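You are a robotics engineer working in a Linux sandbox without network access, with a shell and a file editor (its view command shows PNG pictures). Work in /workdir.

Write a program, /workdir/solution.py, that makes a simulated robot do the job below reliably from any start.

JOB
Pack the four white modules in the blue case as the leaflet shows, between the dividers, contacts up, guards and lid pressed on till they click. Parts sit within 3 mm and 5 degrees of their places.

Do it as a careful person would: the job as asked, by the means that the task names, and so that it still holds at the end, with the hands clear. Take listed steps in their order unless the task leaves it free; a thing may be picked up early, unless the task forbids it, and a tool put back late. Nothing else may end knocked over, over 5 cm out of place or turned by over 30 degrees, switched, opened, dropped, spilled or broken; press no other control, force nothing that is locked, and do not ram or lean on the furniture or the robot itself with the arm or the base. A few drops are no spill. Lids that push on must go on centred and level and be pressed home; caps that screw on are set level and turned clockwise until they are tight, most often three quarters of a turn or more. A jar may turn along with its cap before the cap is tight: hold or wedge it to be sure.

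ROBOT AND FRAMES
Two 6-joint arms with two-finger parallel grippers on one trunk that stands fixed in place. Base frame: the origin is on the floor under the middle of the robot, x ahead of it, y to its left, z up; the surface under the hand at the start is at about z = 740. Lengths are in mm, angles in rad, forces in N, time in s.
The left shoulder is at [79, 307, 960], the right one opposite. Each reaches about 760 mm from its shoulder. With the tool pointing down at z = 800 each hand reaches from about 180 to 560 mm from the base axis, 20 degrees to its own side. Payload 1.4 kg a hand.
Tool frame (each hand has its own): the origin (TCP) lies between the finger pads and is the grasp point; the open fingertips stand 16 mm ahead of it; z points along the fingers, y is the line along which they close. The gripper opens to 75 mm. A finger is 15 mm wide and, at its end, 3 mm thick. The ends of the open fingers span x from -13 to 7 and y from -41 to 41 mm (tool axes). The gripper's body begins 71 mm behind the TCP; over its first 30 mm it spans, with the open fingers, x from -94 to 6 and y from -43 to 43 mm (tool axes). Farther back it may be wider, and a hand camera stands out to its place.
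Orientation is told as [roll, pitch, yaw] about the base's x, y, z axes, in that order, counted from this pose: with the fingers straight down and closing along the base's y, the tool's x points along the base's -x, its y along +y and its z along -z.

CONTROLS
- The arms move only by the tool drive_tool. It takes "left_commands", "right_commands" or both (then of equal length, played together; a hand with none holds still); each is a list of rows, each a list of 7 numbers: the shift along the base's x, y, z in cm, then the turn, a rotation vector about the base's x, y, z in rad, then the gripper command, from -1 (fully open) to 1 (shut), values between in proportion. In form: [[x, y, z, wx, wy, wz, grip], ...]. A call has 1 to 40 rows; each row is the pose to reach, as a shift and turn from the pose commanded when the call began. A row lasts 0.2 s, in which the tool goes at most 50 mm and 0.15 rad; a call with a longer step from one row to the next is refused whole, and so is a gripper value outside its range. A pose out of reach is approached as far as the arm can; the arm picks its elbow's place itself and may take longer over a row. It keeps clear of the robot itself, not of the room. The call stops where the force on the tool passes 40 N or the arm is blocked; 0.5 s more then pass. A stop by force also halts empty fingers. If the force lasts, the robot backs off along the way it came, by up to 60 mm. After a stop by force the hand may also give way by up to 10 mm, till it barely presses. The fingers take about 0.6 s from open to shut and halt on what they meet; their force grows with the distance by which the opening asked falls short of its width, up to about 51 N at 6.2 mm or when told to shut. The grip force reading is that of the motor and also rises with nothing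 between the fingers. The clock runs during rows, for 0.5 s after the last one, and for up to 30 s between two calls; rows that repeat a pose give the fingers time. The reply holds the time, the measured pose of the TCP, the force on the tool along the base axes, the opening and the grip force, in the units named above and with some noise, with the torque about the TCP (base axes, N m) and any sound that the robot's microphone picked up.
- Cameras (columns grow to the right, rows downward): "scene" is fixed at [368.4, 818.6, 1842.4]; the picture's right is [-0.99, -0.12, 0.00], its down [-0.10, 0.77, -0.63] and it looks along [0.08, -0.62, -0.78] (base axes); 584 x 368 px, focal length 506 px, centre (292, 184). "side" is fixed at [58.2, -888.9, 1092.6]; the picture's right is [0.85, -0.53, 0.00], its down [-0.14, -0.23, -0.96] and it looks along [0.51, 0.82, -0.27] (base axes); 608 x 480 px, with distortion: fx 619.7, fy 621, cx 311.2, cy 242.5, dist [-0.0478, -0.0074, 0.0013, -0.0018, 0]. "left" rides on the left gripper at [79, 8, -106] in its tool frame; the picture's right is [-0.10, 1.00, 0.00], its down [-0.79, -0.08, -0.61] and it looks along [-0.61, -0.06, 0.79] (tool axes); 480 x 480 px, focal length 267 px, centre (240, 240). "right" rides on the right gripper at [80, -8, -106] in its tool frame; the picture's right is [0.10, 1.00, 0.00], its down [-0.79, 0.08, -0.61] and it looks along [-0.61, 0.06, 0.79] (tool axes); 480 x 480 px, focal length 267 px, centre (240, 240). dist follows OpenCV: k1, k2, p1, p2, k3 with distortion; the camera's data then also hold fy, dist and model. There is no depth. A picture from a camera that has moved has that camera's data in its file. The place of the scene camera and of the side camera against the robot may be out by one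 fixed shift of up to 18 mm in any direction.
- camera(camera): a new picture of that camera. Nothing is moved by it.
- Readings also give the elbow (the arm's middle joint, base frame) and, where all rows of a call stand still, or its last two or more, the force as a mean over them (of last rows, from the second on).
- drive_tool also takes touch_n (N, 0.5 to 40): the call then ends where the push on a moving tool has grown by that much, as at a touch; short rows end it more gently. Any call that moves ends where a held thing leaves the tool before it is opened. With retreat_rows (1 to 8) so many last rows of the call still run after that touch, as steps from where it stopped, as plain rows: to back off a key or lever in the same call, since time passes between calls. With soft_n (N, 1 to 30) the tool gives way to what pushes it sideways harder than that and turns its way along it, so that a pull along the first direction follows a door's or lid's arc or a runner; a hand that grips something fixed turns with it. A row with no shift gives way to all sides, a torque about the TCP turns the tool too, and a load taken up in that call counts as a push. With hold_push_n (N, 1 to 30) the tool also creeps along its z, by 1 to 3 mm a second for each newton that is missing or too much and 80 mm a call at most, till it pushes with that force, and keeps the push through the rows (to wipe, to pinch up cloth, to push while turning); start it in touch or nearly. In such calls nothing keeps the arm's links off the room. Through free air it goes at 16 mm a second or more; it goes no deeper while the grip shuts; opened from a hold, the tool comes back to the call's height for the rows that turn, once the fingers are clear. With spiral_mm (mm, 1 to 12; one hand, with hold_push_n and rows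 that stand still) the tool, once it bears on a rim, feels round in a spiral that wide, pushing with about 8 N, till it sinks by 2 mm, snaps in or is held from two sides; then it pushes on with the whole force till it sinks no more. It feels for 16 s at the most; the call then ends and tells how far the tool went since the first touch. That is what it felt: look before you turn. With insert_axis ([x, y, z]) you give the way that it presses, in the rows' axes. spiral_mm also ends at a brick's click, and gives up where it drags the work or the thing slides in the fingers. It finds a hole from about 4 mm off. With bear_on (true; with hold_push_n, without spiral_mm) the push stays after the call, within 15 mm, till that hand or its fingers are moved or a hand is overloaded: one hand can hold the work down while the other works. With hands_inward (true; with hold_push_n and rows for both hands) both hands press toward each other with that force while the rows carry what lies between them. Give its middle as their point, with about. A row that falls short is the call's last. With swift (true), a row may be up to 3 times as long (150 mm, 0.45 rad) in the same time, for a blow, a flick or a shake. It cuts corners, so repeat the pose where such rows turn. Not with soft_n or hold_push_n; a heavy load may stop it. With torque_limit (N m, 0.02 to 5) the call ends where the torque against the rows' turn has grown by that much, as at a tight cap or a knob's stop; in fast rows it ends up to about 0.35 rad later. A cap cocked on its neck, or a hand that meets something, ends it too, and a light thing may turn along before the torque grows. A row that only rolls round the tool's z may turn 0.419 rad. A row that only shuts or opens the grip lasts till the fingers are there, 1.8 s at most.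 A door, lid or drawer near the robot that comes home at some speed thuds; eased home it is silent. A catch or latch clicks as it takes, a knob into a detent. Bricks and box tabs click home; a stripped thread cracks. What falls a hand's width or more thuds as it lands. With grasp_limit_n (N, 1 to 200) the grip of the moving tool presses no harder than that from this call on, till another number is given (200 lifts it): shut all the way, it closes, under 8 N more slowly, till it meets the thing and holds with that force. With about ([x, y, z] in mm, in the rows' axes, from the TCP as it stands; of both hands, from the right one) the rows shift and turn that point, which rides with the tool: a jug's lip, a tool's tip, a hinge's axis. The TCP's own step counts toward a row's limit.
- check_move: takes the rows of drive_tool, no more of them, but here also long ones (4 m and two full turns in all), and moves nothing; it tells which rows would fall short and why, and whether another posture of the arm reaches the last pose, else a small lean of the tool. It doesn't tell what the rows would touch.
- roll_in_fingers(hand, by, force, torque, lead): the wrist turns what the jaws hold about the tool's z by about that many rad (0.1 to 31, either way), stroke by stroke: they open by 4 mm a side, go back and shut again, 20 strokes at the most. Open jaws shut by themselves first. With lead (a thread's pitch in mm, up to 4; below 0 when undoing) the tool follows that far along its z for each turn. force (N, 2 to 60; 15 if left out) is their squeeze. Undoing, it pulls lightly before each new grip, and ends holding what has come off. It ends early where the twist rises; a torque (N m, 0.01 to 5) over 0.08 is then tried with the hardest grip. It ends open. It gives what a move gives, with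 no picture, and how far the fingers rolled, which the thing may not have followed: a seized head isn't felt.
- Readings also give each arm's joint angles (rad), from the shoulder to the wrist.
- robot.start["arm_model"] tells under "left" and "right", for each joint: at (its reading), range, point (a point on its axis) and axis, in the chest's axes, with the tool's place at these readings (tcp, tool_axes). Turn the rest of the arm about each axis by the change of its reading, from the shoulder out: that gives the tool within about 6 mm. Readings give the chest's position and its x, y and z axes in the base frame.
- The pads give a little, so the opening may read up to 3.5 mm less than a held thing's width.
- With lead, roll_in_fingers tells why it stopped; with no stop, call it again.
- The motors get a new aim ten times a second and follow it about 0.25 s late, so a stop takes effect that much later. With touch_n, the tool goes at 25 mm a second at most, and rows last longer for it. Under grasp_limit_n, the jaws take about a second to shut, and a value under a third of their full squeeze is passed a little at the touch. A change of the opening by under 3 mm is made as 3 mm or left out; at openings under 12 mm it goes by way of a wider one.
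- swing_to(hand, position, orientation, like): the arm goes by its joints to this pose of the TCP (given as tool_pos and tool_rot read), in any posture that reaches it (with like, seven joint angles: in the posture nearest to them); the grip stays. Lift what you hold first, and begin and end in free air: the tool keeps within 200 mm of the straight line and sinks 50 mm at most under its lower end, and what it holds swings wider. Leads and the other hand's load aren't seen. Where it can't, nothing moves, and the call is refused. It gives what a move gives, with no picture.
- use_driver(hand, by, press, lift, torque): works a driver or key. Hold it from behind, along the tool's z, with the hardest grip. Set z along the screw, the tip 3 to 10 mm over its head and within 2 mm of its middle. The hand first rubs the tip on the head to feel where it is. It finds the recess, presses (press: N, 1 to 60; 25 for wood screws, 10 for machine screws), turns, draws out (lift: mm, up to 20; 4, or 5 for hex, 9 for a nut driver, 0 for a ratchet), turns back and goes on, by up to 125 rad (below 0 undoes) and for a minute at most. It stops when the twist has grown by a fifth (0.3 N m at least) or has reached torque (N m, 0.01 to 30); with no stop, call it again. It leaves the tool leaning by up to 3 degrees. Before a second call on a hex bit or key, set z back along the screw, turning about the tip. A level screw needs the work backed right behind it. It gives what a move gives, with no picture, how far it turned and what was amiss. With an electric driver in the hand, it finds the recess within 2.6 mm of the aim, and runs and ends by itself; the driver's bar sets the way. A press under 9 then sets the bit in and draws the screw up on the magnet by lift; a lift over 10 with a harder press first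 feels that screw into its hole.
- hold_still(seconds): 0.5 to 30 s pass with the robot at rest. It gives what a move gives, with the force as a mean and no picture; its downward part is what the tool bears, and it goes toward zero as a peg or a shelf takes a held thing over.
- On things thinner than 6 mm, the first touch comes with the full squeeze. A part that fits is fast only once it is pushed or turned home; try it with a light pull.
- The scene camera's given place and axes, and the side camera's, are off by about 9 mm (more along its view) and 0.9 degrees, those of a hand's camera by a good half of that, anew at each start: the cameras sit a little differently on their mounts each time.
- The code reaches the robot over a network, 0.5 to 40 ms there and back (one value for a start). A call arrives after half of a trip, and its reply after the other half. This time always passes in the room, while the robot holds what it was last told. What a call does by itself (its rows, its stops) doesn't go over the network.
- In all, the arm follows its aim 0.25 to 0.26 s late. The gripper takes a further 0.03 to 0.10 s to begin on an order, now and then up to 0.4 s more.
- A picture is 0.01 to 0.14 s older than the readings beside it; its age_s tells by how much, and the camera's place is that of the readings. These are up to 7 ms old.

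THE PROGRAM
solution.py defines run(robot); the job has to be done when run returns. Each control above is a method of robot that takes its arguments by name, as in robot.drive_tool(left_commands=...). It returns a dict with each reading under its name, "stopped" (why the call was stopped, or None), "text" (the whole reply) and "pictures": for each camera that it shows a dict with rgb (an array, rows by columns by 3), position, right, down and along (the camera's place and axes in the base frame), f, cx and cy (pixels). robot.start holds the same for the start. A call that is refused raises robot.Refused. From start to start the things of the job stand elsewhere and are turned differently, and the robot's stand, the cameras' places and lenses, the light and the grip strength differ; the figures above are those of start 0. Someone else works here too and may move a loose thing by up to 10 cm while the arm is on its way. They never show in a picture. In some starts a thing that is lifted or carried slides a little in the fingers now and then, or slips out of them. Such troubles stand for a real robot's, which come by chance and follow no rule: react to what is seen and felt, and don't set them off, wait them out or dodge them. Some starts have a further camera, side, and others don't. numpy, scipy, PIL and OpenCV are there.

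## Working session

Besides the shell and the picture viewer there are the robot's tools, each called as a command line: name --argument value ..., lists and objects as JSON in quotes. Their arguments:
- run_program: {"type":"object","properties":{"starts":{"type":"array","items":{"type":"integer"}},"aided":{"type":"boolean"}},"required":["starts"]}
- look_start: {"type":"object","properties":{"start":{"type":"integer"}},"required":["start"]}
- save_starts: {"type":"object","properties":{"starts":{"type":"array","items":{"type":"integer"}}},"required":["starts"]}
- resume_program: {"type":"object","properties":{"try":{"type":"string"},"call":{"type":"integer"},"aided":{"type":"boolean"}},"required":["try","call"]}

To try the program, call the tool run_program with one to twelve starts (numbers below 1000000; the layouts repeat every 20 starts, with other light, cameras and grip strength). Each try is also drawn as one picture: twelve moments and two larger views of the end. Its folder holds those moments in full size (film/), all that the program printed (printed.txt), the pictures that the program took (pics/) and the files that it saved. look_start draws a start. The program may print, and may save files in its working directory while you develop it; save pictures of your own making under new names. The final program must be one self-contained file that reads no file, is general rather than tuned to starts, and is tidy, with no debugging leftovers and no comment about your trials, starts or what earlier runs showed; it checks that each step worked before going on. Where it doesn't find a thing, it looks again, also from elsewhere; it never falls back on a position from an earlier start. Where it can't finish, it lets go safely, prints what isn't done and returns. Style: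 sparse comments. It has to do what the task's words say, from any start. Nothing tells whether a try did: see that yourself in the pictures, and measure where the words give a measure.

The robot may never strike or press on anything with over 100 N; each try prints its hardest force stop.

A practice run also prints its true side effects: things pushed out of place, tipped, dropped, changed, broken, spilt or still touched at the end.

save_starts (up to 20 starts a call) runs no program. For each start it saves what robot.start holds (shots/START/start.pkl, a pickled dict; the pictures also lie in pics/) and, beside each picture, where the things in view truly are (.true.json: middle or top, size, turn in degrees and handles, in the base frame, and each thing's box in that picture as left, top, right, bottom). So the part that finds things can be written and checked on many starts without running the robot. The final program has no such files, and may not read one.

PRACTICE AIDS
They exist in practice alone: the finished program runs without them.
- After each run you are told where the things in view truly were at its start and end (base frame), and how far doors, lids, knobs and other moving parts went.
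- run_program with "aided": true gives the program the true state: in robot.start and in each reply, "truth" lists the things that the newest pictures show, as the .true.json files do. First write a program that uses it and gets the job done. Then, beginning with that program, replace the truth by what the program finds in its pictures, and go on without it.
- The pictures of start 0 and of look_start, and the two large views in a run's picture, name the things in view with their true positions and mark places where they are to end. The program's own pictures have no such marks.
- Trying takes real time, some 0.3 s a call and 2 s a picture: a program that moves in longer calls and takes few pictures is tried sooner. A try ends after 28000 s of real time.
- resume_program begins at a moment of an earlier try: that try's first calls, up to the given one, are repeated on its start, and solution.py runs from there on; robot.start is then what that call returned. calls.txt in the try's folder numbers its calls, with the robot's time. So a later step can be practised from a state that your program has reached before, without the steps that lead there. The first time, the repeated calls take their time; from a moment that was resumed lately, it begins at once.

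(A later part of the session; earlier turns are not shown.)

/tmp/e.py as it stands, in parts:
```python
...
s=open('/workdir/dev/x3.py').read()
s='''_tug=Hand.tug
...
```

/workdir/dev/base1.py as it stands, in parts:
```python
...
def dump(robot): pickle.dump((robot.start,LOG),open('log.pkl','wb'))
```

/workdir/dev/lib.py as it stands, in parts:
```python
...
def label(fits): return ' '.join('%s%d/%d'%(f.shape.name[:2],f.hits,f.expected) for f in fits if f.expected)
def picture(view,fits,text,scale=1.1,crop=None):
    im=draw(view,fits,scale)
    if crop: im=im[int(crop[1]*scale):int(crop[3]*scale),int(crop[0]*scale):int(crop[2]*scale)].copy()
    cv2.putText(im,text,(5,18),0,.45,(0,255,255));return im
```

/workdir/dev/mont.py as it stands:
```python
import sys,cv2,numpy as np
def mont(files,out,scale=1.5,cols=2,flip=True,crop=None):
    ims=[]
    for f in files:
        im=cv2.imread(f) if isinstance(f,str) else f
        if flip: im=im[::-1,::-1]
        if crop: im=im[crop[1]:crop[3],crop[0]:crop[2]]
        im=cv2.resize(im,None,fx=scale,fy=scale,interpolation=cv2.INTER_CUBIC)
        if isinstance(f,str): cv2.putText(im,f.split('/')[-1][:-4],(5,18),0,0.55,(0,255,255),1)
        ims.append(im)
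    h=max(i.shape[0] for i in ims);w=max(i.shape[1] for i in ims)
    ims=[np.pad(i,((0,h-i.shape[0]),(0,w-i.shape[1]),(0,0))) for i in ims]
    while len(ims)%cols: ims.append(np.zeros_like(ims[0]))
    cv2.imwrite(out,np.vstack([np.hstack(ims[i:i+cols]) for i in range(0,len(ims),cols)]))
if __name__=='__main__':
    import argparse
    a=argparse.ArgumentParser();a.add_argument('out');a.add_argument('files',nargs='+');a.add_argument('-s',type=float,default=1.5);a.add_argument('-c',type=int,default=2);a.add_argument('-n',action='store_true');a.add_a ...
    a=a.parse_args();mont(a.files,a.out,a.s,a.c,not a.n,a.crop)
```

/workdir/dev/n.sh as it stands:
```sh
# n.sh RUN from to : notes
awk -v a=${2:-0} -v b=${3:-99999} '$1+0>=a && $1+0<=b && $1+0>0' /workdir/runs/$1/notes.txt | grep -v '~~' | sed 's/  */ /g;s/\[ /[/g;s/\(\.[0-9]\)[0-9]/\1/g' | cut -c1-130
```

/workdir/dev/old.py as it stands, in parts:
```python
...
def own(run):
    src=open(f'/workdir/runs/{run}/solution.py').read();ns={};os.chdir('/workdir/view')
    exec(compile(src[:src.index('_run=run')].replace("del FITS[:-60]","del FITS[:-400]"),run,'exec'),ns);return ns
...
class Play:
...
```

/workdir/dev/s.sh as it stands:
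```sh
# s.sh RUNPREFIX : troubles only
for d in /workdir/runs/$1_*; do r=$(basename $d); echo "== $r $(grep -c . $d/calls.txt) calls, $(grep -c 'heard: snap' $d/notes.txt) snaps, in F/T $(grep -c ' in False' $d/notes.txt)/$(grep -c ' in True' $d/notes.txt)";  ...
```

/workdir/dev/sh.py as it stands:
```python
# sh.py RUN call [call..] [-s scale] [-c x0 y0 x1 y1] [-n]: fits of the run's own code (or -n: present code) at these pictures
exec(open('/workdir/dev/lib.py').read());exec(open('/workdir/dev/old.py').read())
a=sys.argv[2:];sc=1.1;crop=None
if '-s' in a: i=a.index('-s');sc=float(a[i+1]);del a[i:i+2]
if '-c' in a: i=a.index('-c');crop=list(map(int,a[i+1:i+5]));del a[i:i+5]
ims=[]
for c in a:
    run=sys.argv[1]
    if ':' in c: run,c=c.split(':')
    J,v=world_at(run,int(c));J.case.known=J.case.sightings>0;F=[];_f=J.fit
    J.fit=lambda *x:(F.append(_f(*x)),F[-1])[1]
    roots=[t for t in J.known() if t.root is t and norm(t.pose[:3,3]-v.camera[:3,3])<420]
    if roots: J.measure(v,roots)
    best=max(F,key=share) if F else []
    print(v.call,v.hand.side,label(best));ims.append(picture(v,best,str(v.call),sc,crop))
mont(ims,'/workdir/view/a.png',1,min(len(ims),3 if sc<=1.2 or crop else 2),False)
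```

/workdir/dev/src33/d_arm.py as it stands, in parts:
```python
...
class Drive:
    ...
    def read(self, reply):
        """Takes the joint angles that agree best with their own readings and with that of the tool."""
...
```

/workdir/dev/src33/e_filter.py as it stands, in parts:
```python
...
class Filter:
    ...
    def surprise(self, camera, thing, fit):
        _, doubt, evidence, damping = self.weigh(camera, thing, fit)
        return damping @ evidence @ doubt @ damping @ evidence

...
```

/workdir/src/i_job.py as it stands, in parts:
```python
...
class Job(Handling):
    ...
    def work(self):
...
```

run_program --starts '[200,205,206,212,213,214,215,217,218,219,220,230]'

```text
start 200: the program ran to its end; ended at 1181 s after 773 calls; force stops 0; side effects: none; picture: runs/035_start200/film.png
truly, at the start (base frame, mm): transit case middle [572.0, -127.0, 764.0], turned -23.0 degrees; long divider middle [595.0, 180.0, 771.0], turned -90.0 degrees; long divider middle [640.0, 180.0, 771.0], turned -90.0 degrees; cross divider middle [550.0, 180.0, 771.0], turned -90.0 degrees; white module middle [418.0, -283.0, 772.0], turned 10.0 degrees; white module middle [461.0, -351.0, 772.0], turned -2.0 degrees; white module middle [453.0, -411.0, 772.0], turned -12.0 degrees; white module middle [453.0, -525.0, 772.0], turned 14.0 degrees; contact guard middle [510.0, 27.0, 746.0], turned 35.0 degrees; contact guard middle [407.0, 44.0, 746.0], turned 127.0 degrees; contact guard middle [370.0, 199.0, 746.0], turned -29.0 degrees; contact guard middle [401.0, 320.0, 746.0], turned 12.0 degrees; case lid middle [612.0, -422.0, 773.0], turned -97.0 degrees
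truly, at the end (base frame, mm): transit case middle [390.0, 4.0, 764.0], turned -88.0 degrees; long divider middle [376.0, 3.0, 767.0], turned 92.0 degrees; long divider middle [404.0, 5.0, 767.0], turned 92.0 degrees; cross divider middle [390.0, 3.0, 767.0], turned -178.0 degrees; white module middle [419.0, 56.0, 776.0], turned 92.0 degrees; white module middle [354.0, 52.0, 776.0], turned 92.0 degrees; white module middle [358.0, -47.0, 776.0], turned 92.0 degrees; white module middle [424.0, -45.0, 776.0], turned 92.0 degrees; contact guard middle [354.0, 52.0, 805.0], turned -88.0 degrees; contact guard middle [419.0, 56.0, 805.0], turned 92.0 degrees; contact guard middle [424.0, -45.0, 805.0], turned -88.0 degrees; contact guard middle [358.0, -47.0, 805.0], turned -88.0 degrees; case lid middle [390.0, 4.0, 812.0], turned -88.0 degrees
The case is packed and its lid has clicked.

start 205: the program ran to its end; ended at 1388 s after 846 calls; force stops 0; side effects: none; picture: runs/035_start205/film.png
truly, at the start (base frame, mm): transit case middle [573.0, -143.0, 764.0], turned 50.0 degrees; long divider middle [595.0, 130.0, 771.0], turned -90.0 degrees; long divider middle [640.0, 130.0, 771.0], turned -90.0 degrees; cross divider middle [550.0, 130.0, 771.0], turned -90.0 degrees; white module middle [392.0, -251.0, 772.0], turned 9.0 degrees; white module middle [441.0, -363.0, 772.0], turned -22.0 degrees; white module middle [465.0, -458.0, 772.0], turned 17.0 degrees; white module middle [494.0, -569.0, 772.0], turned 11.0 degrees; contact guard middle [361.0, -108.0, 746.0], turned -1.0 degrees; contact guard middle [536.0, 31.0, 746.0], turned -8.0 degrees; contact guard middle [363.0, 141.0, 746.0], turned 21.0 degrees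; contact guard middle [445.0, 167.0, 746.0], turned -46.0 degrees; case lid middle [604.0, -395.0, 773.0], turned -91.0 degrees
truly, at the end (base frame, mm): transit case middle [371.0, -43.0, 764.0], turned 90.0 degrees; long divider middle [385.0, -42.0, 767.0], turned 90.0 degrees; long divider middle [357.0, -42.0, 767.0], turned 90.0 degrees; cross divider middle [371.0, -43.0, 767.0], turned 180.0 degrees; white module middle [337.0, -93.0, 776.0], turned 90.0 degrees; white module middle [403.0, 6.0, 776.0], turned 90.0 degrees; white module middle [337.0, 7.0, 776.0], turned 89.0 degrees; white module middle [402.0, -93.0, 776.0], turned 90.0 degrees; contact guard middle [337.0, 7.0, 805.0], turned 89.0 degrees; contact guard middle [402.0, -93.0, 805.0], turned -91.0 degrees; contact guard middle [403.0, 6.0, 805.0], turned -90.0 degrees; contact guard middle [337.0, -93.0, 805.0], turned -90.0 degrees; case lid middle [371.0, -43.0, 812.0], turned -91.0 degrees
The case is packed and its lid has clicked.

start 206: the program ran to its end; ended at 1082 s after 703 calls; force stops 0; side effects: none; picture: runs/035_start206/film.png
truly, at the start (base frame, mm): transit case middle [385.0, -256.0, 764.0], turned 179.0 degrees; long divider middle [495.0, 80.0, 771.0], turned -90.0 degrees; long divider middle [540.0, 80.0, 771.0], turned -90.0 degrees; cross divider middle [450.0, 80.0, 771.0], turned -90.0 degrees; white module middle [289.0, -358.0, 772.0], turned -16.0 degrees; white module middle [289.0, -445.0, 772.0], turned 5.0 degrees; white module middle [401.0, -502.0, 772.0], turned -37.0 degrees; white module middle [329.0, -600.0, 772.0], turned -18.0 degrees; contact guard middle [504.0, -96.0, 746.0], turned -7.0 degrees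; contact guard middle [405.0, -61.0, 746.0], turned 156.0 degrees; contact guard middle [307.0, 88.0, 746.0], turned 0.0 degrees; contact guard middle [289.0, 177.0, 746.0], turned 91.0 degrees; case lid middle [608.0, -472.0, 773.0], turned -118.0 degrees
truly, at the end (base frame, mm): transit case middle [337.0, -18.0, 764.0], turned 99.0 degrees; long divider middle [323.0, -20.0, 767.0], turned -81.0 degrees; long divider middle [351.0, -16.0, 767.0], turned 99.0 degrees; cross divider middle [337.0, -19.0, 767.0], turned 9.0 degrees; white module middle [361.0, 38.0, 776.0], turned 99.0 degrees; white module middle [297.0, 24.0, 776.0], turned 99.0 degrees; white module middle [377.0, -63.0, 776.0], turned 99.0 degrees; white module middle [312.0, -72.0, 776.0], turned 99.0 degrees; contact guard middle [297.0, 24.0, 805.0], turned 99.0 degrees; contact guard middle [377.0, -63.0, 805.0], turned -82.0 degrees; contact guard middle [361.0, 38.0, 805.0], turned -81.0 degrees; contact guard middle [312.0, -72.0, 805.0], turned 99.0 degrees; case lid middle [337.0, -18.0, 812.0], turned -81.0 degrees
The case is packed and its lid has clicked.

start 212: the program ran to its end; ended at 1107 s after 729 calls; force stops 0; side effects: none; picture: runs/035_start212/film.png
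truly, at the start (base frame, mm): transit case middle [572.0, -113.0, 764.0], turned -42.0 degrees; long divider middle [595.0, 180.0, 771.0], turned -90.0 degrees; long divider middle [640.0, 180.0, 771.0], turned -90.0 degrees; cross divider middle [550.0, 180.0, 771.0], turned -90.0 degrees; white module middle [368.0, -207.0, 772.0], turned -10.0 degrees; white module middle [415.0, -344.0, 772.0], turned 11.0 degrees; white module middle [419.0, -414.0, 772.0], turned -8.0 degrees; white module middle [462.0, -504.0, 772.0], turned 78.0 degrees; contact guard middle [406.0, 50.0, 746.0], turned -16.0 degrees; contact guard middle [359.0, 117.0, 746.0], turned -5.0 degrees; contact guard middle [404.0, 188.0, 746.0], turned 0.0 degrees; contact guard middle [529.0, 293.0, 746.0], turned 6.0 degrees; case lid middle [603.0, -395.0, 773.0], turned -92.0 degrees
truly, at the end (base frame, mm): transit case middle [392.0, -6.0, 764.0], turned -90.0 degrees; long divider middle [378.0, -7.0, 767.0], turned 90.0 degrees; long divider middle [406.0, -7.0, 767.0], turned 90.0 degrees; cross divider middle [392.0, -8.0, 767.0], turned -179.0 degrees; white module middle [358.0, 41.0, 776.0], turned 90.0 degrees; white module middle [424.0, -57.0, 776.0], turned 90.0 degrees; white module middle [358.0, -57.0, 776.0], turned 90.0 degrees; white module middle [424.0, 42.0, 776.0], turned 90.0 degrees; contact guard middle [424.0, 42.0, 805.0], turned -90.0 degrees; contact guard middle [424.0, -57.0, 805.0], turned -90.0 degrees; contact guard middle [358.0, -57.0, 805.0], turned -90.0 degrees; contact guard middle [358.0, 41.0, 805.0], turned -90.0 degrees; case lid middle [392.0, -6.0, 812.0], turned -90.0 degrees
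The case is packed and its lid has clicked.

start 213: the program ran to its end; ended at 1053 s after 716 calls; force stops 0; side effects: none; picture: runs/035_start213/film.png
truly, at the start (base frame, mm): transit case middle [545.0, -39.0, 764.0], turned -107.0 degrees; long divider middle [545.0, 230.0, 771.0], turned -90.0 degrees; long divider middle [590.0, 230.0, 771.0], turned -90.0 degrees; cross divider middle [500.0, 230.0, 771.0], turned -90.0 degrees; white module middle [406.0, -229.0, 772.0], turned -5.0 degrees; white module middle [401.0, -294.0, 772.0], turned -12.0 degrees; white module middle [393.0, -376.0, 772.0], turned 0.0 degrees; white module middle [393.0, -459.0, 772.0], turned 23.0 degrees; contact guard middle [403.0, 29.0, 746.0], turned 17.0 degrees; contact guard middle [313.0, 92.0, 746.0], turned 12.0 degrees; contact guard middle [416.0, 144.0, 746.0], turned 0.0 degrees; contact guard middle [501.0, 343.0, 746.0], turned -105.0 degrees; case lid middle [587.0, -329.0, 773.0], turned -92.0 degrees
truly, at the end (base frame, mm): transit case middle [359.0, -26.0, 764.0], turned -99.0 degrees; long divider middle [372.0, -28.0, 767.0], turned -99.0 degrees; long divider middle [344.0, -23.0, 767.0], turned 81.0 degrees; cross divider middle [359.0, -26.0, 767.0], turned -10.0 degrees; white module middle [398.0, 17.0, 776.0], turned 81.0 degrees; white module middle [334.0, 29.0, 776.0], turned 80.0 degrees; white module middle [316.0, -71.0, 776.0], turned 81.0 degrees; white module middle [382.0, -82.0, 776.0], turned 80.0 degrees; contact guard middle [398.0, 17.0, 805.0], turned -100.0 degrees; contact guard middle [334.0, 29.0, 805.0], turned -100.0 degrees; contact guard middle [316.0, -71.0, 805.0], turned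 -99.0 degrees; contact guard middle [382.0, -82.0, 805.0], turned 80.0 degrees; case lid middle [359.0, -26.0, 812.0], turned -100.0 degrees
The case is packed and its lid has clicked.

start 214: the program ran to its end; ended at 1173 s after 635 calls; force stops 0; side effects: none; picture: runs/035_start214/film.png
truly, at the start (base frame, mm): transit case middle [560.0, -101.0, 764.0], turned -86.0 degrees; long divider middle [595.0, 180.0, 771.0], turned -90.0 degrees; long divider middle [640.0, 180.0, 771.0], turned -90.0 degrees; cross divider middle [550.0, 180.0, 771.0], turned -90.0 degrees; white module middle [383.0, -234.0, 772.0], turned 0.0 degrees; white module middle [478.0, -304.0, 772.0], turned -23.0 degrees; white module middle [381.0, -419.0, 772.0], turned 3.0 degrees; white module middle [410.0, -506.0, 772.0], turned 2.0 degrees; contact guard middle [400.0, -11.0, 746.0], turned 9.0 degrees; contact guard middle [543.0, 65.0, 746.0], turned 4.0 degrees; contact guard middle [379.0, 114.0, 746.0], turned -26.0 degrees; contact guard middle [426.0, 238.0, 746.0], turned -176.0 degrees; case lid middle [633.0, -367.0, 773.0], turned -107.0 degrees
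truly, at the end (base frame, mm): transit case middle [366.0, 35.0, 764.0], turned -99.0 degrees; long divider middle [351.0, 36.0, 767.0], turned 81.0 degrees; long divider middle [380.0, 32.0, 767.0], turned 81.0 degrees; cross divider middle [365.0, 34.0, 767.0], turned 171.0 degrees; white module middle [390.0, -19.0, 776.0], turned 81.0 degrees; white module middle [325.0, -10.0, 776.0], turned 81.0 degrees; white module middle [404.0, 77.0, 776.0], turned 81.0 degrees; white module middle [339.0, 87.0, 776.0], turned 81.0 degrees; contact guard middle [348.0, 353.0, 746.0], turned 10.0 degrees; contact guard middle [543.0, 65.0, 746.0], turned 4.0 degrees; contact guard middle [488.0, 352.0, 746.0], turned 7.0 degrees; contact guard middle [426.0, 238.0, 746.0], turned -176.0 degrees; case lid middle [633.0, -367.0, 773.0], turned -107.0 degrees
Stopped: the case is not where it was. Not packed: 4 x guard, 1 x lid

start 215: the program ran to its end; ended at 1225 s after 831 calls; force stops 0; side effects: none; picture: runs/035_start215/film.png
truly, at the start (base frame, mm): transit case middle [462.0, -311.0, 764.0], turned -75.0 degrees; long divider middle [495.0, -20.0, 771.0], turned -90.0 degrees; long divider middle [540.0, -20.0, 771.0], turned -90.0 degrees; cross divider middle [450.0, -20.0, 771.0], turned -90.0 degrees; white module middle [284.0, -401.0, 772.0], turned 31.0 degrees; white module middle [268.0, -521.0, 772.0], turned -7.0 degrees; white module middle [388.0, -617.0, 772.0], turned 7.0 degrees; white module middle [363.0, -688.0, 772.0], turned 172.0 degrees; contact guard middle [307.0, -201.0, 746.0], turned 8.0 degrees; contact guard middle [334.0, -81.0, 746.0], turned -30.0 degrees; contact guard middle [342.0, 3.0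, 746.0], turned -22.0 degrees; contact guard middle [440.0, 122.0, 746.0], turned -141.0 degrees; case lid middle [559.0, -593.0, 773.0], turned -89.0 degrees
truly, at the end (base frame, mm): transit case middle [350.0, -22.0, 764.0], turned -92.0 degrees; long divider middle [335.0, -22.0, 767.0], turned -92.0 degrees; long divider middle [364.0, -23.0, 767.0], turned -92.0 degrees; cross divider middle [349.0, -23.0, 767.0], turned 178.0 degrees; white module middle [380.0, -74.0, 776.0], turned 88.0 degrees; white module middle [314.0, -71.0, 776.0], turned 88.0 degrees; white module middle [383.0, 26.0, 776.0], turned 88.0 degrees; white module middle [318.0, 27.0, 776.0], turned -92.0 degrees; contact guard middle [380.0, -74.0, 805.0], turned 89.0 degrees; contact guard middle [314.0, -71.0, 805.0], turned -92.0 degrees; contact guard middle [383.0, 26.0, 805.0], turned -92.0 degrees; contact guard middle [318.0, 27.0, 805.0], turned 88.0 degrees; case lid middle [350.0, -22.0, 812.0], turned 88.0 degrees
The case is packed and its lid has clicked.

start 217: the program ran to its end; ended at 1163 s after 800 calls; force stops 0; side effects: none; picture: runs/035_start217/film.png
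truly, at the start (base frame, mm): transit case middle [505.0, -142.0, 764.0], turned -100.0 degrees; long divider middle [545.0, 130.0, 771.0], turned -90.0 degrees; long divider middle [590.0, 130.0, 771.0], turned -90.0 degrees; cross divider middle [500.0, 130.0, 771.0], turned -90.0 degrees; white module middle [321.0, -250.0, 772.0], turned 15.0 degrees; white module middle [381.0, -363.0, 772.0], turned -33.0 degrees; white module middle [386.0, -470.0, 772.0], turned -1.0 degrees; white module middle [442.0, -578.0, 772.0], turned 6.0 degrees; contact guard middle [327.0, -89.0, 746.0], turned 33.0 degrees; contact guard middle [351.0, 21.0, 746.0], turned 0.0 degrees; contact guard middle [338.0, 174.0, 746.0], turned 2.0 degrees; contact guard middle [371.0, 256.0, 746.0], turned -173.0 degrees; case lid middle [616.0, -412.0, 773.0], turned -99.0 degrees
truly, at the end (base frame, mm): transit case middle [351.0, -23.0, 764.0], turned -90.0 degrees; long divider middle [365.0, -22.0, 767.0], turned 90.0 degrees; long divider middle [336.0, -22.0, 767.0], turned 90.0 degrees; cross divider middle [351.0, -22.0, 767.0], turned 0.0 degrees; white module middle [317.0, -72.0, 776.0], turned 89.0 degrees; white module middle [318.0, 28.0, 776.0], turned 89.0 degrees; white module middle [383.0, 28.0, 776.0], turned 90.0 degrees; white module middle [383.0, -73.0, 776.0], turned 90.0 degrees; contact guard middle [318.0, 28.0, 805.0], turned -90.0 degrees; contact guard middle [317.0, -72.0, 805.0], turned -90.0 degrees; contact guard middle [383.0, 28.0, 805.0], turned -90.0 degrees; contact guard middle [383.0, -73.0, 805.0], turned 90.0 degrees; case lid middle [351.0, -23.0, 812.0], turned -90.0 degrees
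The case is packed and its lid has clicked.

start 218: the program ran to its end; ended at 1156 s after 740 calls; force stops 0; side effects: none; picture: runs/035_start218/film.png
truly, at the start (base frame, mm): transit case middle [581.0, -82.0, 764.0], turned -161.0 degrees; long divider middle [595.0, 180.0, 771.0], turned -90.0 degrees; long divider middle [640.0, 180.0, 771.0], turned -90.0 degrees; cross divider middle [550.0, 180.0, 771.0], turned -90.0 degrees; white module middle [387.0, -217.0, 772.0], turned -2.0 degrees; white module middle [385.0, -335.0, 772.0], turned -35.0 degrees; white module middle [433.0, -415.0, 772.0], turned -7.0 degrees; white module middle [393.0, -494.0, 772.0], turned -24.0 degrees; contact guard middle [399.0, -44.0, 746.0], turned -34.0 degrees; contact guard middle [381.0, 33.0, 746.0], turned 26.0 degrees; contact guard middle [387.0, 149.0, 746.0], turned -4.0 degrees; contact guard middle [462.0, 285.0, 746.0], turned 168.0 degrees; case lid middle [624.0, -341.0, 773.0], turned -97.0 degrees
truly, at the end (base frame, mm): transit case middle [386.0, -40.0, 764.0], turned -91.0 degrees; long divider middle [400.0, -41.0, 767.0], turned 89.0 degrees; long divider middle [371.0, -40.0, 767.0], turned 89.0 degrees; cross divider middle [386.0, -41.0, 767.0], turned 178.0 degrees; white module middle [351.0, -90.0, 776.0], turned 89.0 degrees; white module middle [419.0, 7.0, 776.0], turned 88.0 degrees; white module middle [353.0, 12.0, 776.0], turned 89.0 degrees; white module middle [416.0, -91.0, 776.0], turned 89.0 degrees; contact guard middle [351.0, -90.0, 805.0], turned 89.0 degrees; contact guard middle [353.0, 12.0, 805.0], turned -91.0 degrees; contact guard middle [419.0, 7.0, 805.0], turned -92.0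 degrees; contact guard middle [416.0, -91.0, 805.0], turned 89.0 degrees; case lid middle [386.0, -40.0, 812.0], turned -91.0 degrees
The case is packed and its lid has clicked.

start 219: the program ran to its end; ended at 1194 s after 792 calls; force stops 0; side effects: none; picture: runs/035_start219/film.png
truly, at the start (base frame, mm): transit case middle [540.0, -85.0, 764.0], turned -83.0 degrees; long divider middle [595.0, 180.0, 771.0], turned -90.0 degrees; long divider middle [640.0, 180.0, 771.0], turned -90.0 degrees; cross divider middle [550.0, 180.0, 771.0], turned -90.0 degrees; white module middle [420.0, -258.0, 772.0], turned -33.0 degrees; white module middle [497.0, -340.0, 772.0], turned -1.0 degrees; white module middle [479.0, -414.0, 772.0], turned -10.0 degrees; white module middle [529.0, -493.0, 772.0], turned 14.0 degrees; contact guard middle [385.0, -18.0, 746.0], turned 11.0 degrees; contact guard middle [412.0, 93.0, 746.0], turned 15.0 degrees; contact guard middle [407.0, 230.0, 746.0], turned 7.0 degrees; contact guard middle [461.0, 299.0, 746.0], turned 8.0 degrees; case lid middle [673.0, -381.0, 773.0], turned -80.0 degrees
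truly, at the end (base frame, mm): transit case middle [376.0, -7.0, 764.0], turned -89.0 degrees; long divider middle [361.0, -7.0, 767.0], turned 91.0 degrees; long divider middle [389.0, -7.0, 767.0], turned 91.0 degrees; cross divider middle [376.0, -7.0, 767.0], turned -180.0 degrees; white module middle [342.0, -56.0, 776.0], turned 91.0 degrees; white module middle [341.0, 41.0, 776.0], turned 91.0 degrees; white module middle [408.0, -57.0, 776.0], turned 91.0 degrees; white module middle [406.0, 42.0, 776.0], turned 91.0 degrees; contact guard middle [408.0, -57.0, 805.0], turned -89.0 degrees; contact guard middle [406.0, 42.0, 805.0], turned -89.0 degrees; contact guard middle [342.0, -56.0, 805.0], turned -89.0 degrees; contact guard middle [341.0, 41.0, 805.0], turned -89.0 degrees; case lid middle [376.0, -7.0, 812.0], turned 91.0 degrees
The case is packed and its lid has clicked.

start 220: the program ran to its end; ended at 1113 s after 730 calls; force stops 0; side effects: none; picture: runs/035_start220/film.png
truly, at the start (base frame, mm): transit case middle [572.0, -127.0, 764.0], turned -23.0 degrees; long divider middle [595.0, 180.0, 771.0], turned -90.0 degrees; long divider middle [640.0, 180.0, 771.0], turned -90.0 degrees; cross divider middle [550.0, 180.0, 771.0], turned -90.0 degrees; white module middle [418.0, -283.0, 772.0], turned 10.0 degrees; white module middle [461.0, -351.0, 772.0], turned -2.0 degrees; white module middle [453.0, -411.0, 772.0], turned -12.0 degrees; white module middle [453.0, -525.0, 772.0], turned 14.0 degrees; contact guard middle [510.0, 27.0, 746.0], turned 35.0 degrees; contact guard middle [407.0, 44.0, 746.0], turned 127.0 degrees; contact guard middle [370.0, 199.0, 746.0], turned -29.0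 degrees; contact guard middle [401.0, 320.0, 746.0], turned 12.0 degrees; case lid middle [612.0, -422.0, 773.0], turned -97.0 degrees
truly, at the end (base frame, mm): transit case middle [388.0, 2.0, 764.0], turned -89.0 degrees; long divider middle [373.0, 2.0, 767.0], turned 91.0 degrees; long divider middle [402.0, 2.0, 767.0], turned 91.0 degrees; cross divider middle [388.0, 2.0, 767.0], turned -179.0 degrees; white module middle [355.0, -48.0, 776.0], turned 91.0 degrees; white module middle [418.0, 51.0, 776.0], turned 91.0 degrees; white module middle [353.0, 51.0, 776.0], turned 91.0 degrees; white module middle [420.0, -46.0, 776.0], turned 91.0 degrees; contact guard middle [353.0, 51.0, 805.0], turned -89.0 degrees; contact guard middle [418.0, 51.0, 805.0], turned 91.0 degrees; contact guard middle [420.0, -46.0, 805.0], turned -89.0 degrees; contact guard middle [355.0, -48.0, 805.0], turned -89.0 degrees; case lid middle [388.0, 2.0, 812.0], turned -89.0 degrees
The case is packed and its lid has clicked.

start 230: the program ran to its end; ended at 905 s after 515 calls; force stops 0; side effects: none; picture: runs/035_start230/film.png
truly, at the start (base frame, mm): transit case middle [536.0, -47.0, 764.0], turned -90.0 degrees; long divider middle [545.0, 230.0, 771.0], turned -90.0 degrees; long divider middle [590.0, 230.0, 771.0], turned -90.0 degrees; cross divider middle [500.0, 230.0, 771.0], turned -90.0 degrees; white module middle [370.0, -209.0, 772.0], turned 18.0 degrees; white module middle [398.0, -298.0, 772.0], turned -8.0 degrees; white module middle [406.0, -369.0, 772.0], turned 9.0 degrees; white module middle [462.0, -471.0, 772.0], turned 13.0 degrees; contact guard middle [330.0, 61.0, 746.0], turned -3.0 degrees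; contact guard middle [376.0, 148.0, 746.0], turned -28.0 degrees; contact guard middle [462.0, 130.0, 746.0], turned -22.0 degrees; contact guard middle [415.0, 294.0, 746.0], turned -46.0 degrees; case lid middle [560.0, -296.0, 773.0], turned -85.0 degrees
truly, at the end (base frame, mm): transit case middle [370.0, 7.0, 764.0], turned -89.0 degrees; long divider middle [384.0, 6.0, 767.0], turned -89.0 degrees; long divider middle [355.0, 6.0, 767.0], turned 91.0 degrees; cross divider middle [370.0, 6.0, 767.0], turned 0.0 degrees; white module middle [336.0, -44.0, 776.0], turned 91.0 degrees; white module middle [401.0, 55.0, 776.0], turned 91.0 degrees; white module middle [335.0, 55.0, 776.0], turned 91.0 degrees; white module middle [402.0, -44.0, 776.0], turned 91.0 degrees; contact guard middle [347.0, 397.0, 746.0], turned 19.0 degrees; contact guard middle [291.0, 216.0, 746.0], turned -21.0 degrees; contact guard middle [489.0, 420.0, 746.0], turned 16.0 degrees; contact guard middle [415.0, 294.0, 746.0], turned -46.0 degrees; case lid middle [560.0, -296.0, 773.0], turned -85.0 degrees
Stopped: a case cannot be found. Not packed: 1 x module, 4 x guard, 1 x lid
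```

```bash
cd /workdir; sh dev/s.sh 035 160 14; for s in 214 230; do grep -E "PACK|SLIDE|MISHAP|ASIDE|RAKE|DROP|SLIP|miss|TEXT|STOP|seated" runs/035_start$s/notes.txt | cut -c1-130 | tail -42; done
```

```text
== 035_start200 773 calls, 5 snaps, in F/T 0/14
42 STOPPED stopped in row 8 (left hand): the held thing left the tool; the commanded pose is now the measured one
42 MISHAP the left arm did not get to its aim
42 DROPPED guard [399.9 40.2 799.3]
== 035_start205 846 calls, 5 snaps, in F/T 0/14
159 MISHAP the case is not where it was
== 035_start206 703 calls, 5 snaps, in F/T 0/14
== 035_start212 729 calls, 5 snaps, in F/T 0/14
== 035_start213 716 calls, 5 snaps, in F/T 1/14
== 035_start214 635 calls, 0 snaps, in F/T 0/8
470 MISHAP the case is not where it was
== 035_start215 831 calls, 5 snaps, in F/T 1/14
== 035_start217 800 calls, 5 snaps, in F/T 2/14
== 035_start218 740 calls, 5 snaps, in F/T 0/14
637 MISHAP the lid is not where it was
== 035_start219 792 calls, 5 snaps, in F/T 2/14
480 STOPPED stopped in row 25 (right hand): the held thing left the tool; the commanded pose is now the measured one
480 TEXT heard: thud
480 MISHAP the right arm did not get to its aim
481 DROPPED module [473.7 -162.0 836.1]
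719 STOPPED stopped in row 10 (right hand): the held thing left the tool; the commanded pose is now the measured one
719 MISHAP the right arm did not get to its aim
720 DROPPED lid [494. -451.7 810.7]
== 035_start220 730 calls, 5 snaps, in F/T 0/14
610 MISHAP the guard is not where it was
== 035_start230 515 calls, 0 snaps, in F/T 0/8
440 seated False [0. 0. 0. 0. 0. 0.]
446 seated False [0. 0. 45. 0. 0. 0.]
447 MISHAP the module does not sit in its place
511 MISHAP a case cannot be found
30 ASIDE guard left [398.54 -15.97] [367. 350.] [0. 0. 0.]
52 SLIDE right [[ 556.52 -106.57   -1.5 ] [ 414.76  -80.78   -1.72] [ 363.     35.     -1.72]] [guard]
52 ASIDE guard left [376.37 112.46] [487. 350.] [0. 0. 0.]
74 SLIDE right [[ 556.07 -106.04   -1.5 ] [ 414.53  -80.52   -1.72] [ 363.     35.     -1.72]] []
98 PACK long divider left [638.49 174.32 748.39] [-0.21 -0.49  3.07]
166 seated True [ 0.56  0.44  1.15 13.58 -0.53 -1.  ]
166 PACK long divider left [592.8  174.21 748.27] [-0.22 -0.22  3.12]
171   miss 171 l gu17/29 
225 seated True [ 0.58  0.51  0.88  8.56 -0.17 -0.84]
225 PACK cross divider left [547.28 174.09 748.87] [0.   0.   3.14]
295 seated True [ 0.01 -0.22  0.82 -3.45  1.9  -5.45]
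295 PACK module right [ 376.15 -238.94  739.97] [0. 0. 0.]
341 seated True [-0.26  0.11  0.25 -7.16 -4.85  0.76]
341 PACK module right [ 471.09 -310.45  740.05] [0. 0. 0.]
382 seated True [-0.03  0.06  0.06 -1.87 -0.84 -0.82]
382 PACK module right [ 373.25 -424.32  740.03] [ 0.   -0.28  0.  ]
417 seated True [ -1.77   0.39   0.35 -14.74  -6.55   0.74]
417 PACK module right [ 400.94 -512.61  739.96] [ 0.   -0.14  0.  ]
453 seated True [-0.73  0.29 -0.04 -8.45  3.7   1.47]
453 PACK guard left [363.97 347.47 740.02] [0. 0. 0.]
470   miss 469 l ca37/40 
470 MISHAP the case is not where it was
483   miss 482 l ca44/44 
483 MISHAP the case is not where it was
494   miss 493 l ca45/47 
494 MISHAP the case is not where it was
511 PACK guard left [343.   349.59 740.03] [0. 0. 0.]
527   miss 526 l ca43/46 
527 MISHAP the case is not where it was
538   miss 537 l ca18/27 
538 MISHAP the case is not where it was
549   miss 548 l ca44/47 
549 MISHAP the case is not where it was
566 PACK guard left [342.9  349.65 740.02] [0. 0. 0.]
589   miss 588 l ca35/35 
589 MISHAP the case is not where it was
600   miss 599 l ca40/50 
600 MISHAP the case is not where it was
611   miss 610 l ca36/40 
611 MISHAP the case is not where it was
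622   miss 621 l ca49/52 
622 MISHAP the case is not where it was
22   miss 22 l mo53/93 0.77
24   miss 24 r ra18/28 gu25/48 
28 SLIDE right [[516.37 -59.55   1.55] [430.69 -32.27   1.56] [345.    -5.     1.57]] [guard guard guard]
28 ASIDE guard left [311.06  53.18] [338. 390.] [0. 0. 0.]
53 SLIDE right [[515.07 -59.61   1.55] [430.03 -32.31   1.56] [345.    -5.     1.57]] [guard guard]
53 ASIDE guard left [358.36 139.45] [278. 210.] [0. 0. 0.]
74 SLIDE right [[514.44 -58.61   1.55] [429.72 -31.81   1.56] [345.    -5.     1.57]] [guard]
74 ASIDE guard left [442.04 120.09] [478. 410.] [0. 0. 0.]
96 SLIDE right [[513.64 -58.36   1.55] [429.32 -31.68   1.56] [345.    -5.     1.57]] []
111 PACK long divider left [574.34 222.37 748.32] [-0.   -0.11  3.14]
168 seated True [ 0.13  0.97  0.27 34.51  0.19  3.7 ]
168 PACK long divider left [530.25 223.74 748.12] [0. 0. 0.]
212 seated True [  0.09  -0.83   0.52 -33.92   1.84   4.1 ]
212 PACK cross divider left [485.33 225.27 748.36] [0. 0. 0.]
290 seated True [ 0.23  0.32  0.49  0.31 -0.37 -2.57]
290 PACK module right [ 386.84 -373.43  740.  ] [0. 0. 0.]
329 seated True [-0.72  0.23 -0.36 -4.94  0.44 -0.14]
329 PACK module right [ 377.74 -303.64  739.87] [ 0.   -0.14  0.  ]
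369 seated True [-1.17  0.26 -0.5  -8.68 -2.34  7.9 ]
369 PACK module right [ 350.68 -214.55  739.85] [0. 0. 0.]
404 seated True [-0.33  0.31  0.09 -9.28 -7.3   0.33]
404 PACK module right [ 440.87 -478.67  739.93] [0. 0. 0.]
440 seated False [0. 0. 0. 0. 0. 0.]
443 seated False [0. 0. 0. 0. 0. 0.]
446 seated False [ 0.  0. 45.  0.  0.  0.]
447 MISHAP the module does not sit in its place
467   miss 467 r ca36/79 
485   miss 485 r ca42/85 
511 MISHAP a case cannot be found
```

```bash
cd /workdir && python3 dev/sh.py 035_start214:469 035_start214:470 035_start214:482 035_start230:439 035_start230:440 035_start230:445
```

```text
470 right ca245/265 cr8/9 lo1/1 lo43/46 mo33/33 mo11/12 mo25/27 mo38/39 gu23/26
482 left ca44/44 cr17/19 lo2/58 lo1/1 mo16/16 mo16/48 mo27/33 mo4/16 gu35/40 gu10/10
439 right ca197/221 cr16/16 lo22/23 lo24/49 mo1/4 mo50/50 mo42/42 mo34/51
440 left 
445 right ca178/199 cr8/11 lo3/3 lo39/69 mo10/10 mo35/35 mo33/33 mo39/66
```

View /workdir/view/a.png

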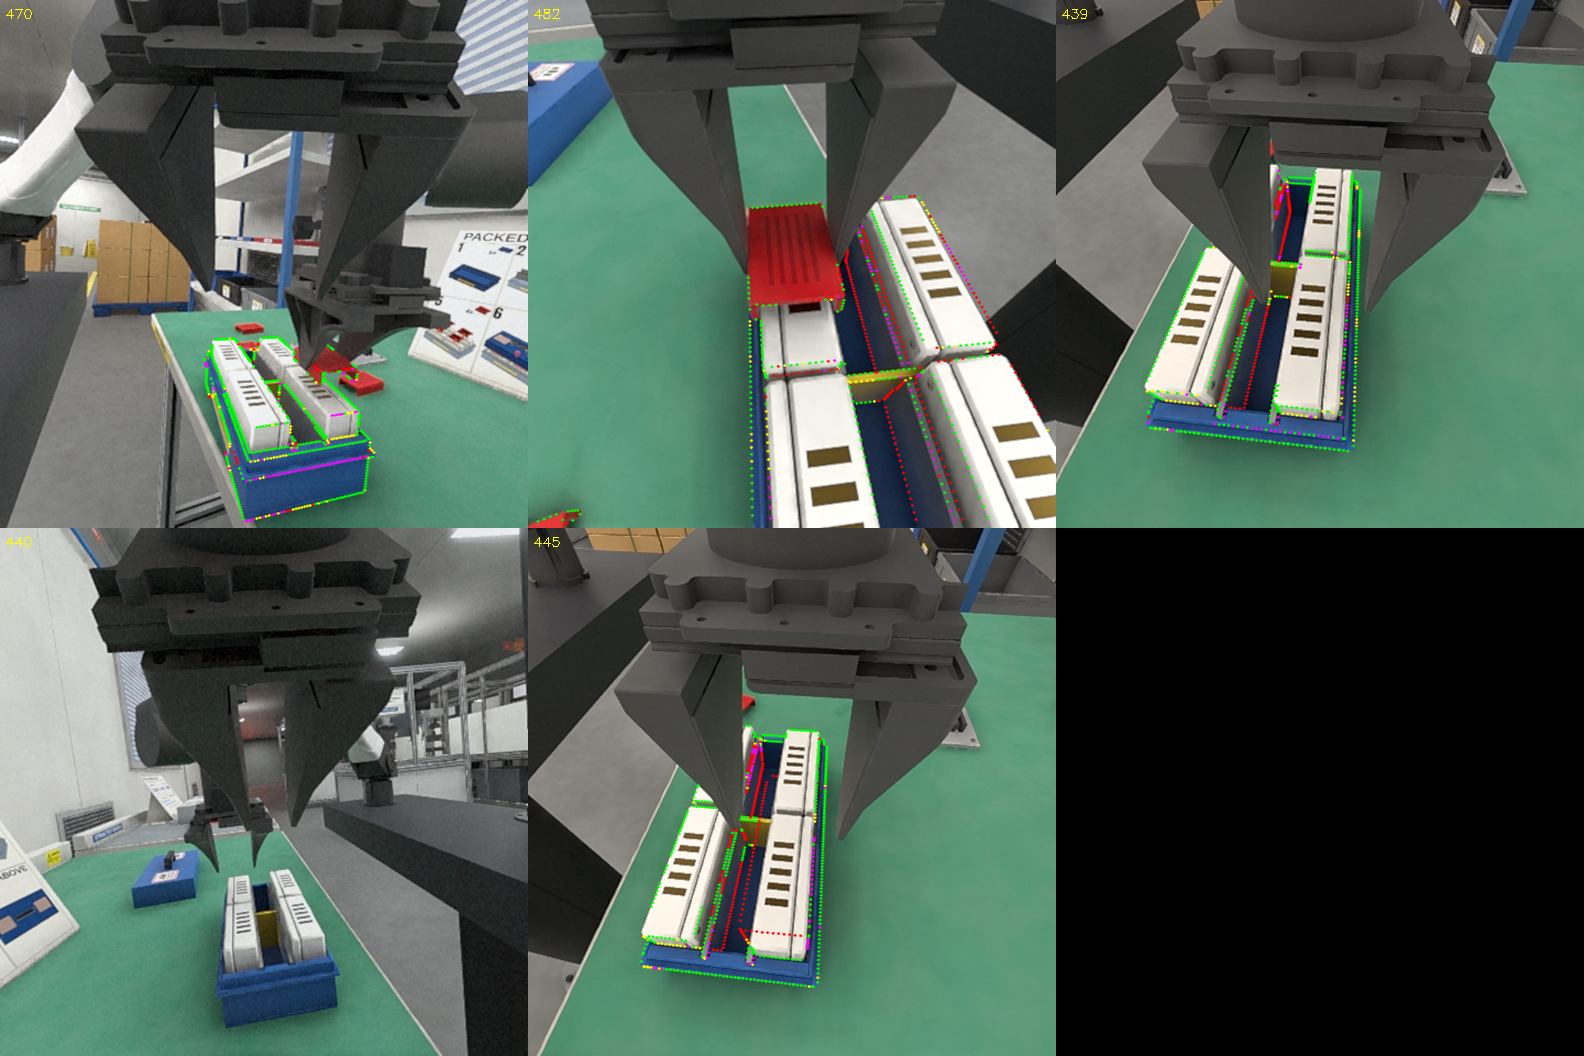

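```bash
cd /workdir && cat > dev/dbg.py <<'E'
exec(open('/workdir/dev/lib.py').read());exec(open('/workdir/dev/old.py').read())
run=sys.argv[1];a,b=int(sys.argv[2]),int(sys.argv[3])
ns=own(run);W=ns['World'];m=W.measure;f=W.fit;ims=[]
def fit(s,view,things,widen):
    F=f(s,view,things,widen)
    if a<=view.call<=b:
        print('  ',view.call,view.hand.side,widen,label(F),[round(s.filter.surprise(view.hand.camera,t,x)) for t,x in zip(things,F)]);ims.append(picture(view,F,f'{view.call} w{widen}'))
    return F
def measure(s,view,roots,**k):
    V=m(s,view,roots,**k)
    if a<=view.call<=b: print(view.call,[(t.shape.name[:2],v) for t,v in V.items()])
    return V
W.fit=fit;W.measure=measure
try: ns['Job'](Play(run,ns['LOG'],b)).work()
except End: pass
pickle.dump(ims,open('/workdir/view/dbg.pkl','wb'));mont(ims[-6:],'/workdir/view/a.png',1,3,False)
E
python3 dev/dbg.py 035_start230 425 440
```

```text
   431 left 1 ca149/164 cr6/9 lo23/26 lo41/73 mo17/18 mo27/27 mo18/21 mo25/26 [1, 0, 0, 0, 0, 0, 0, 0]
431 [('ca', True), ('cr', None), ('lo', True), ('lo', False), ('mo', None), ('mo', True), ('mo', True), ('mo', True)]
   430 right 1 ca124/151 lo20/21 lo30/44 mo4/4 mo36/36 mo40/40 mo61/64 [0, 0, 1, 0, 0, 2, 1, 0]
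430 [('ca', True), ('cr', None), ('lo', True), ('lo', True), ('mo', None), ('mo', True), ('mo', True), ('mo', True)]
   440 left 1 ca159/176 cr8/11 lo27/32 lo46/67 mo19/19 mo30/31 mo19/21 mo18/18 [1, 0, 0, 0, 0, 0, 0, 0]
440 [('ca', True), ('cr', None), ('lo', True), ('lo', True), ('mo', None), ('mo', True), ('mo', True), ('mo', None)]
   439 right 1 ca189/208 cr16/17 lo17/17 lo23/48 mo1/4 mo47/47 mo42/42 mo18/41 [3, 0, 3, 1, 0, 2, 3, 1]
439 [('ca', True), ('cr', None), ('lo', None), ('lo', False), ('mo', None), ('mo', True), ('mo', True), ('mo', False)]
```

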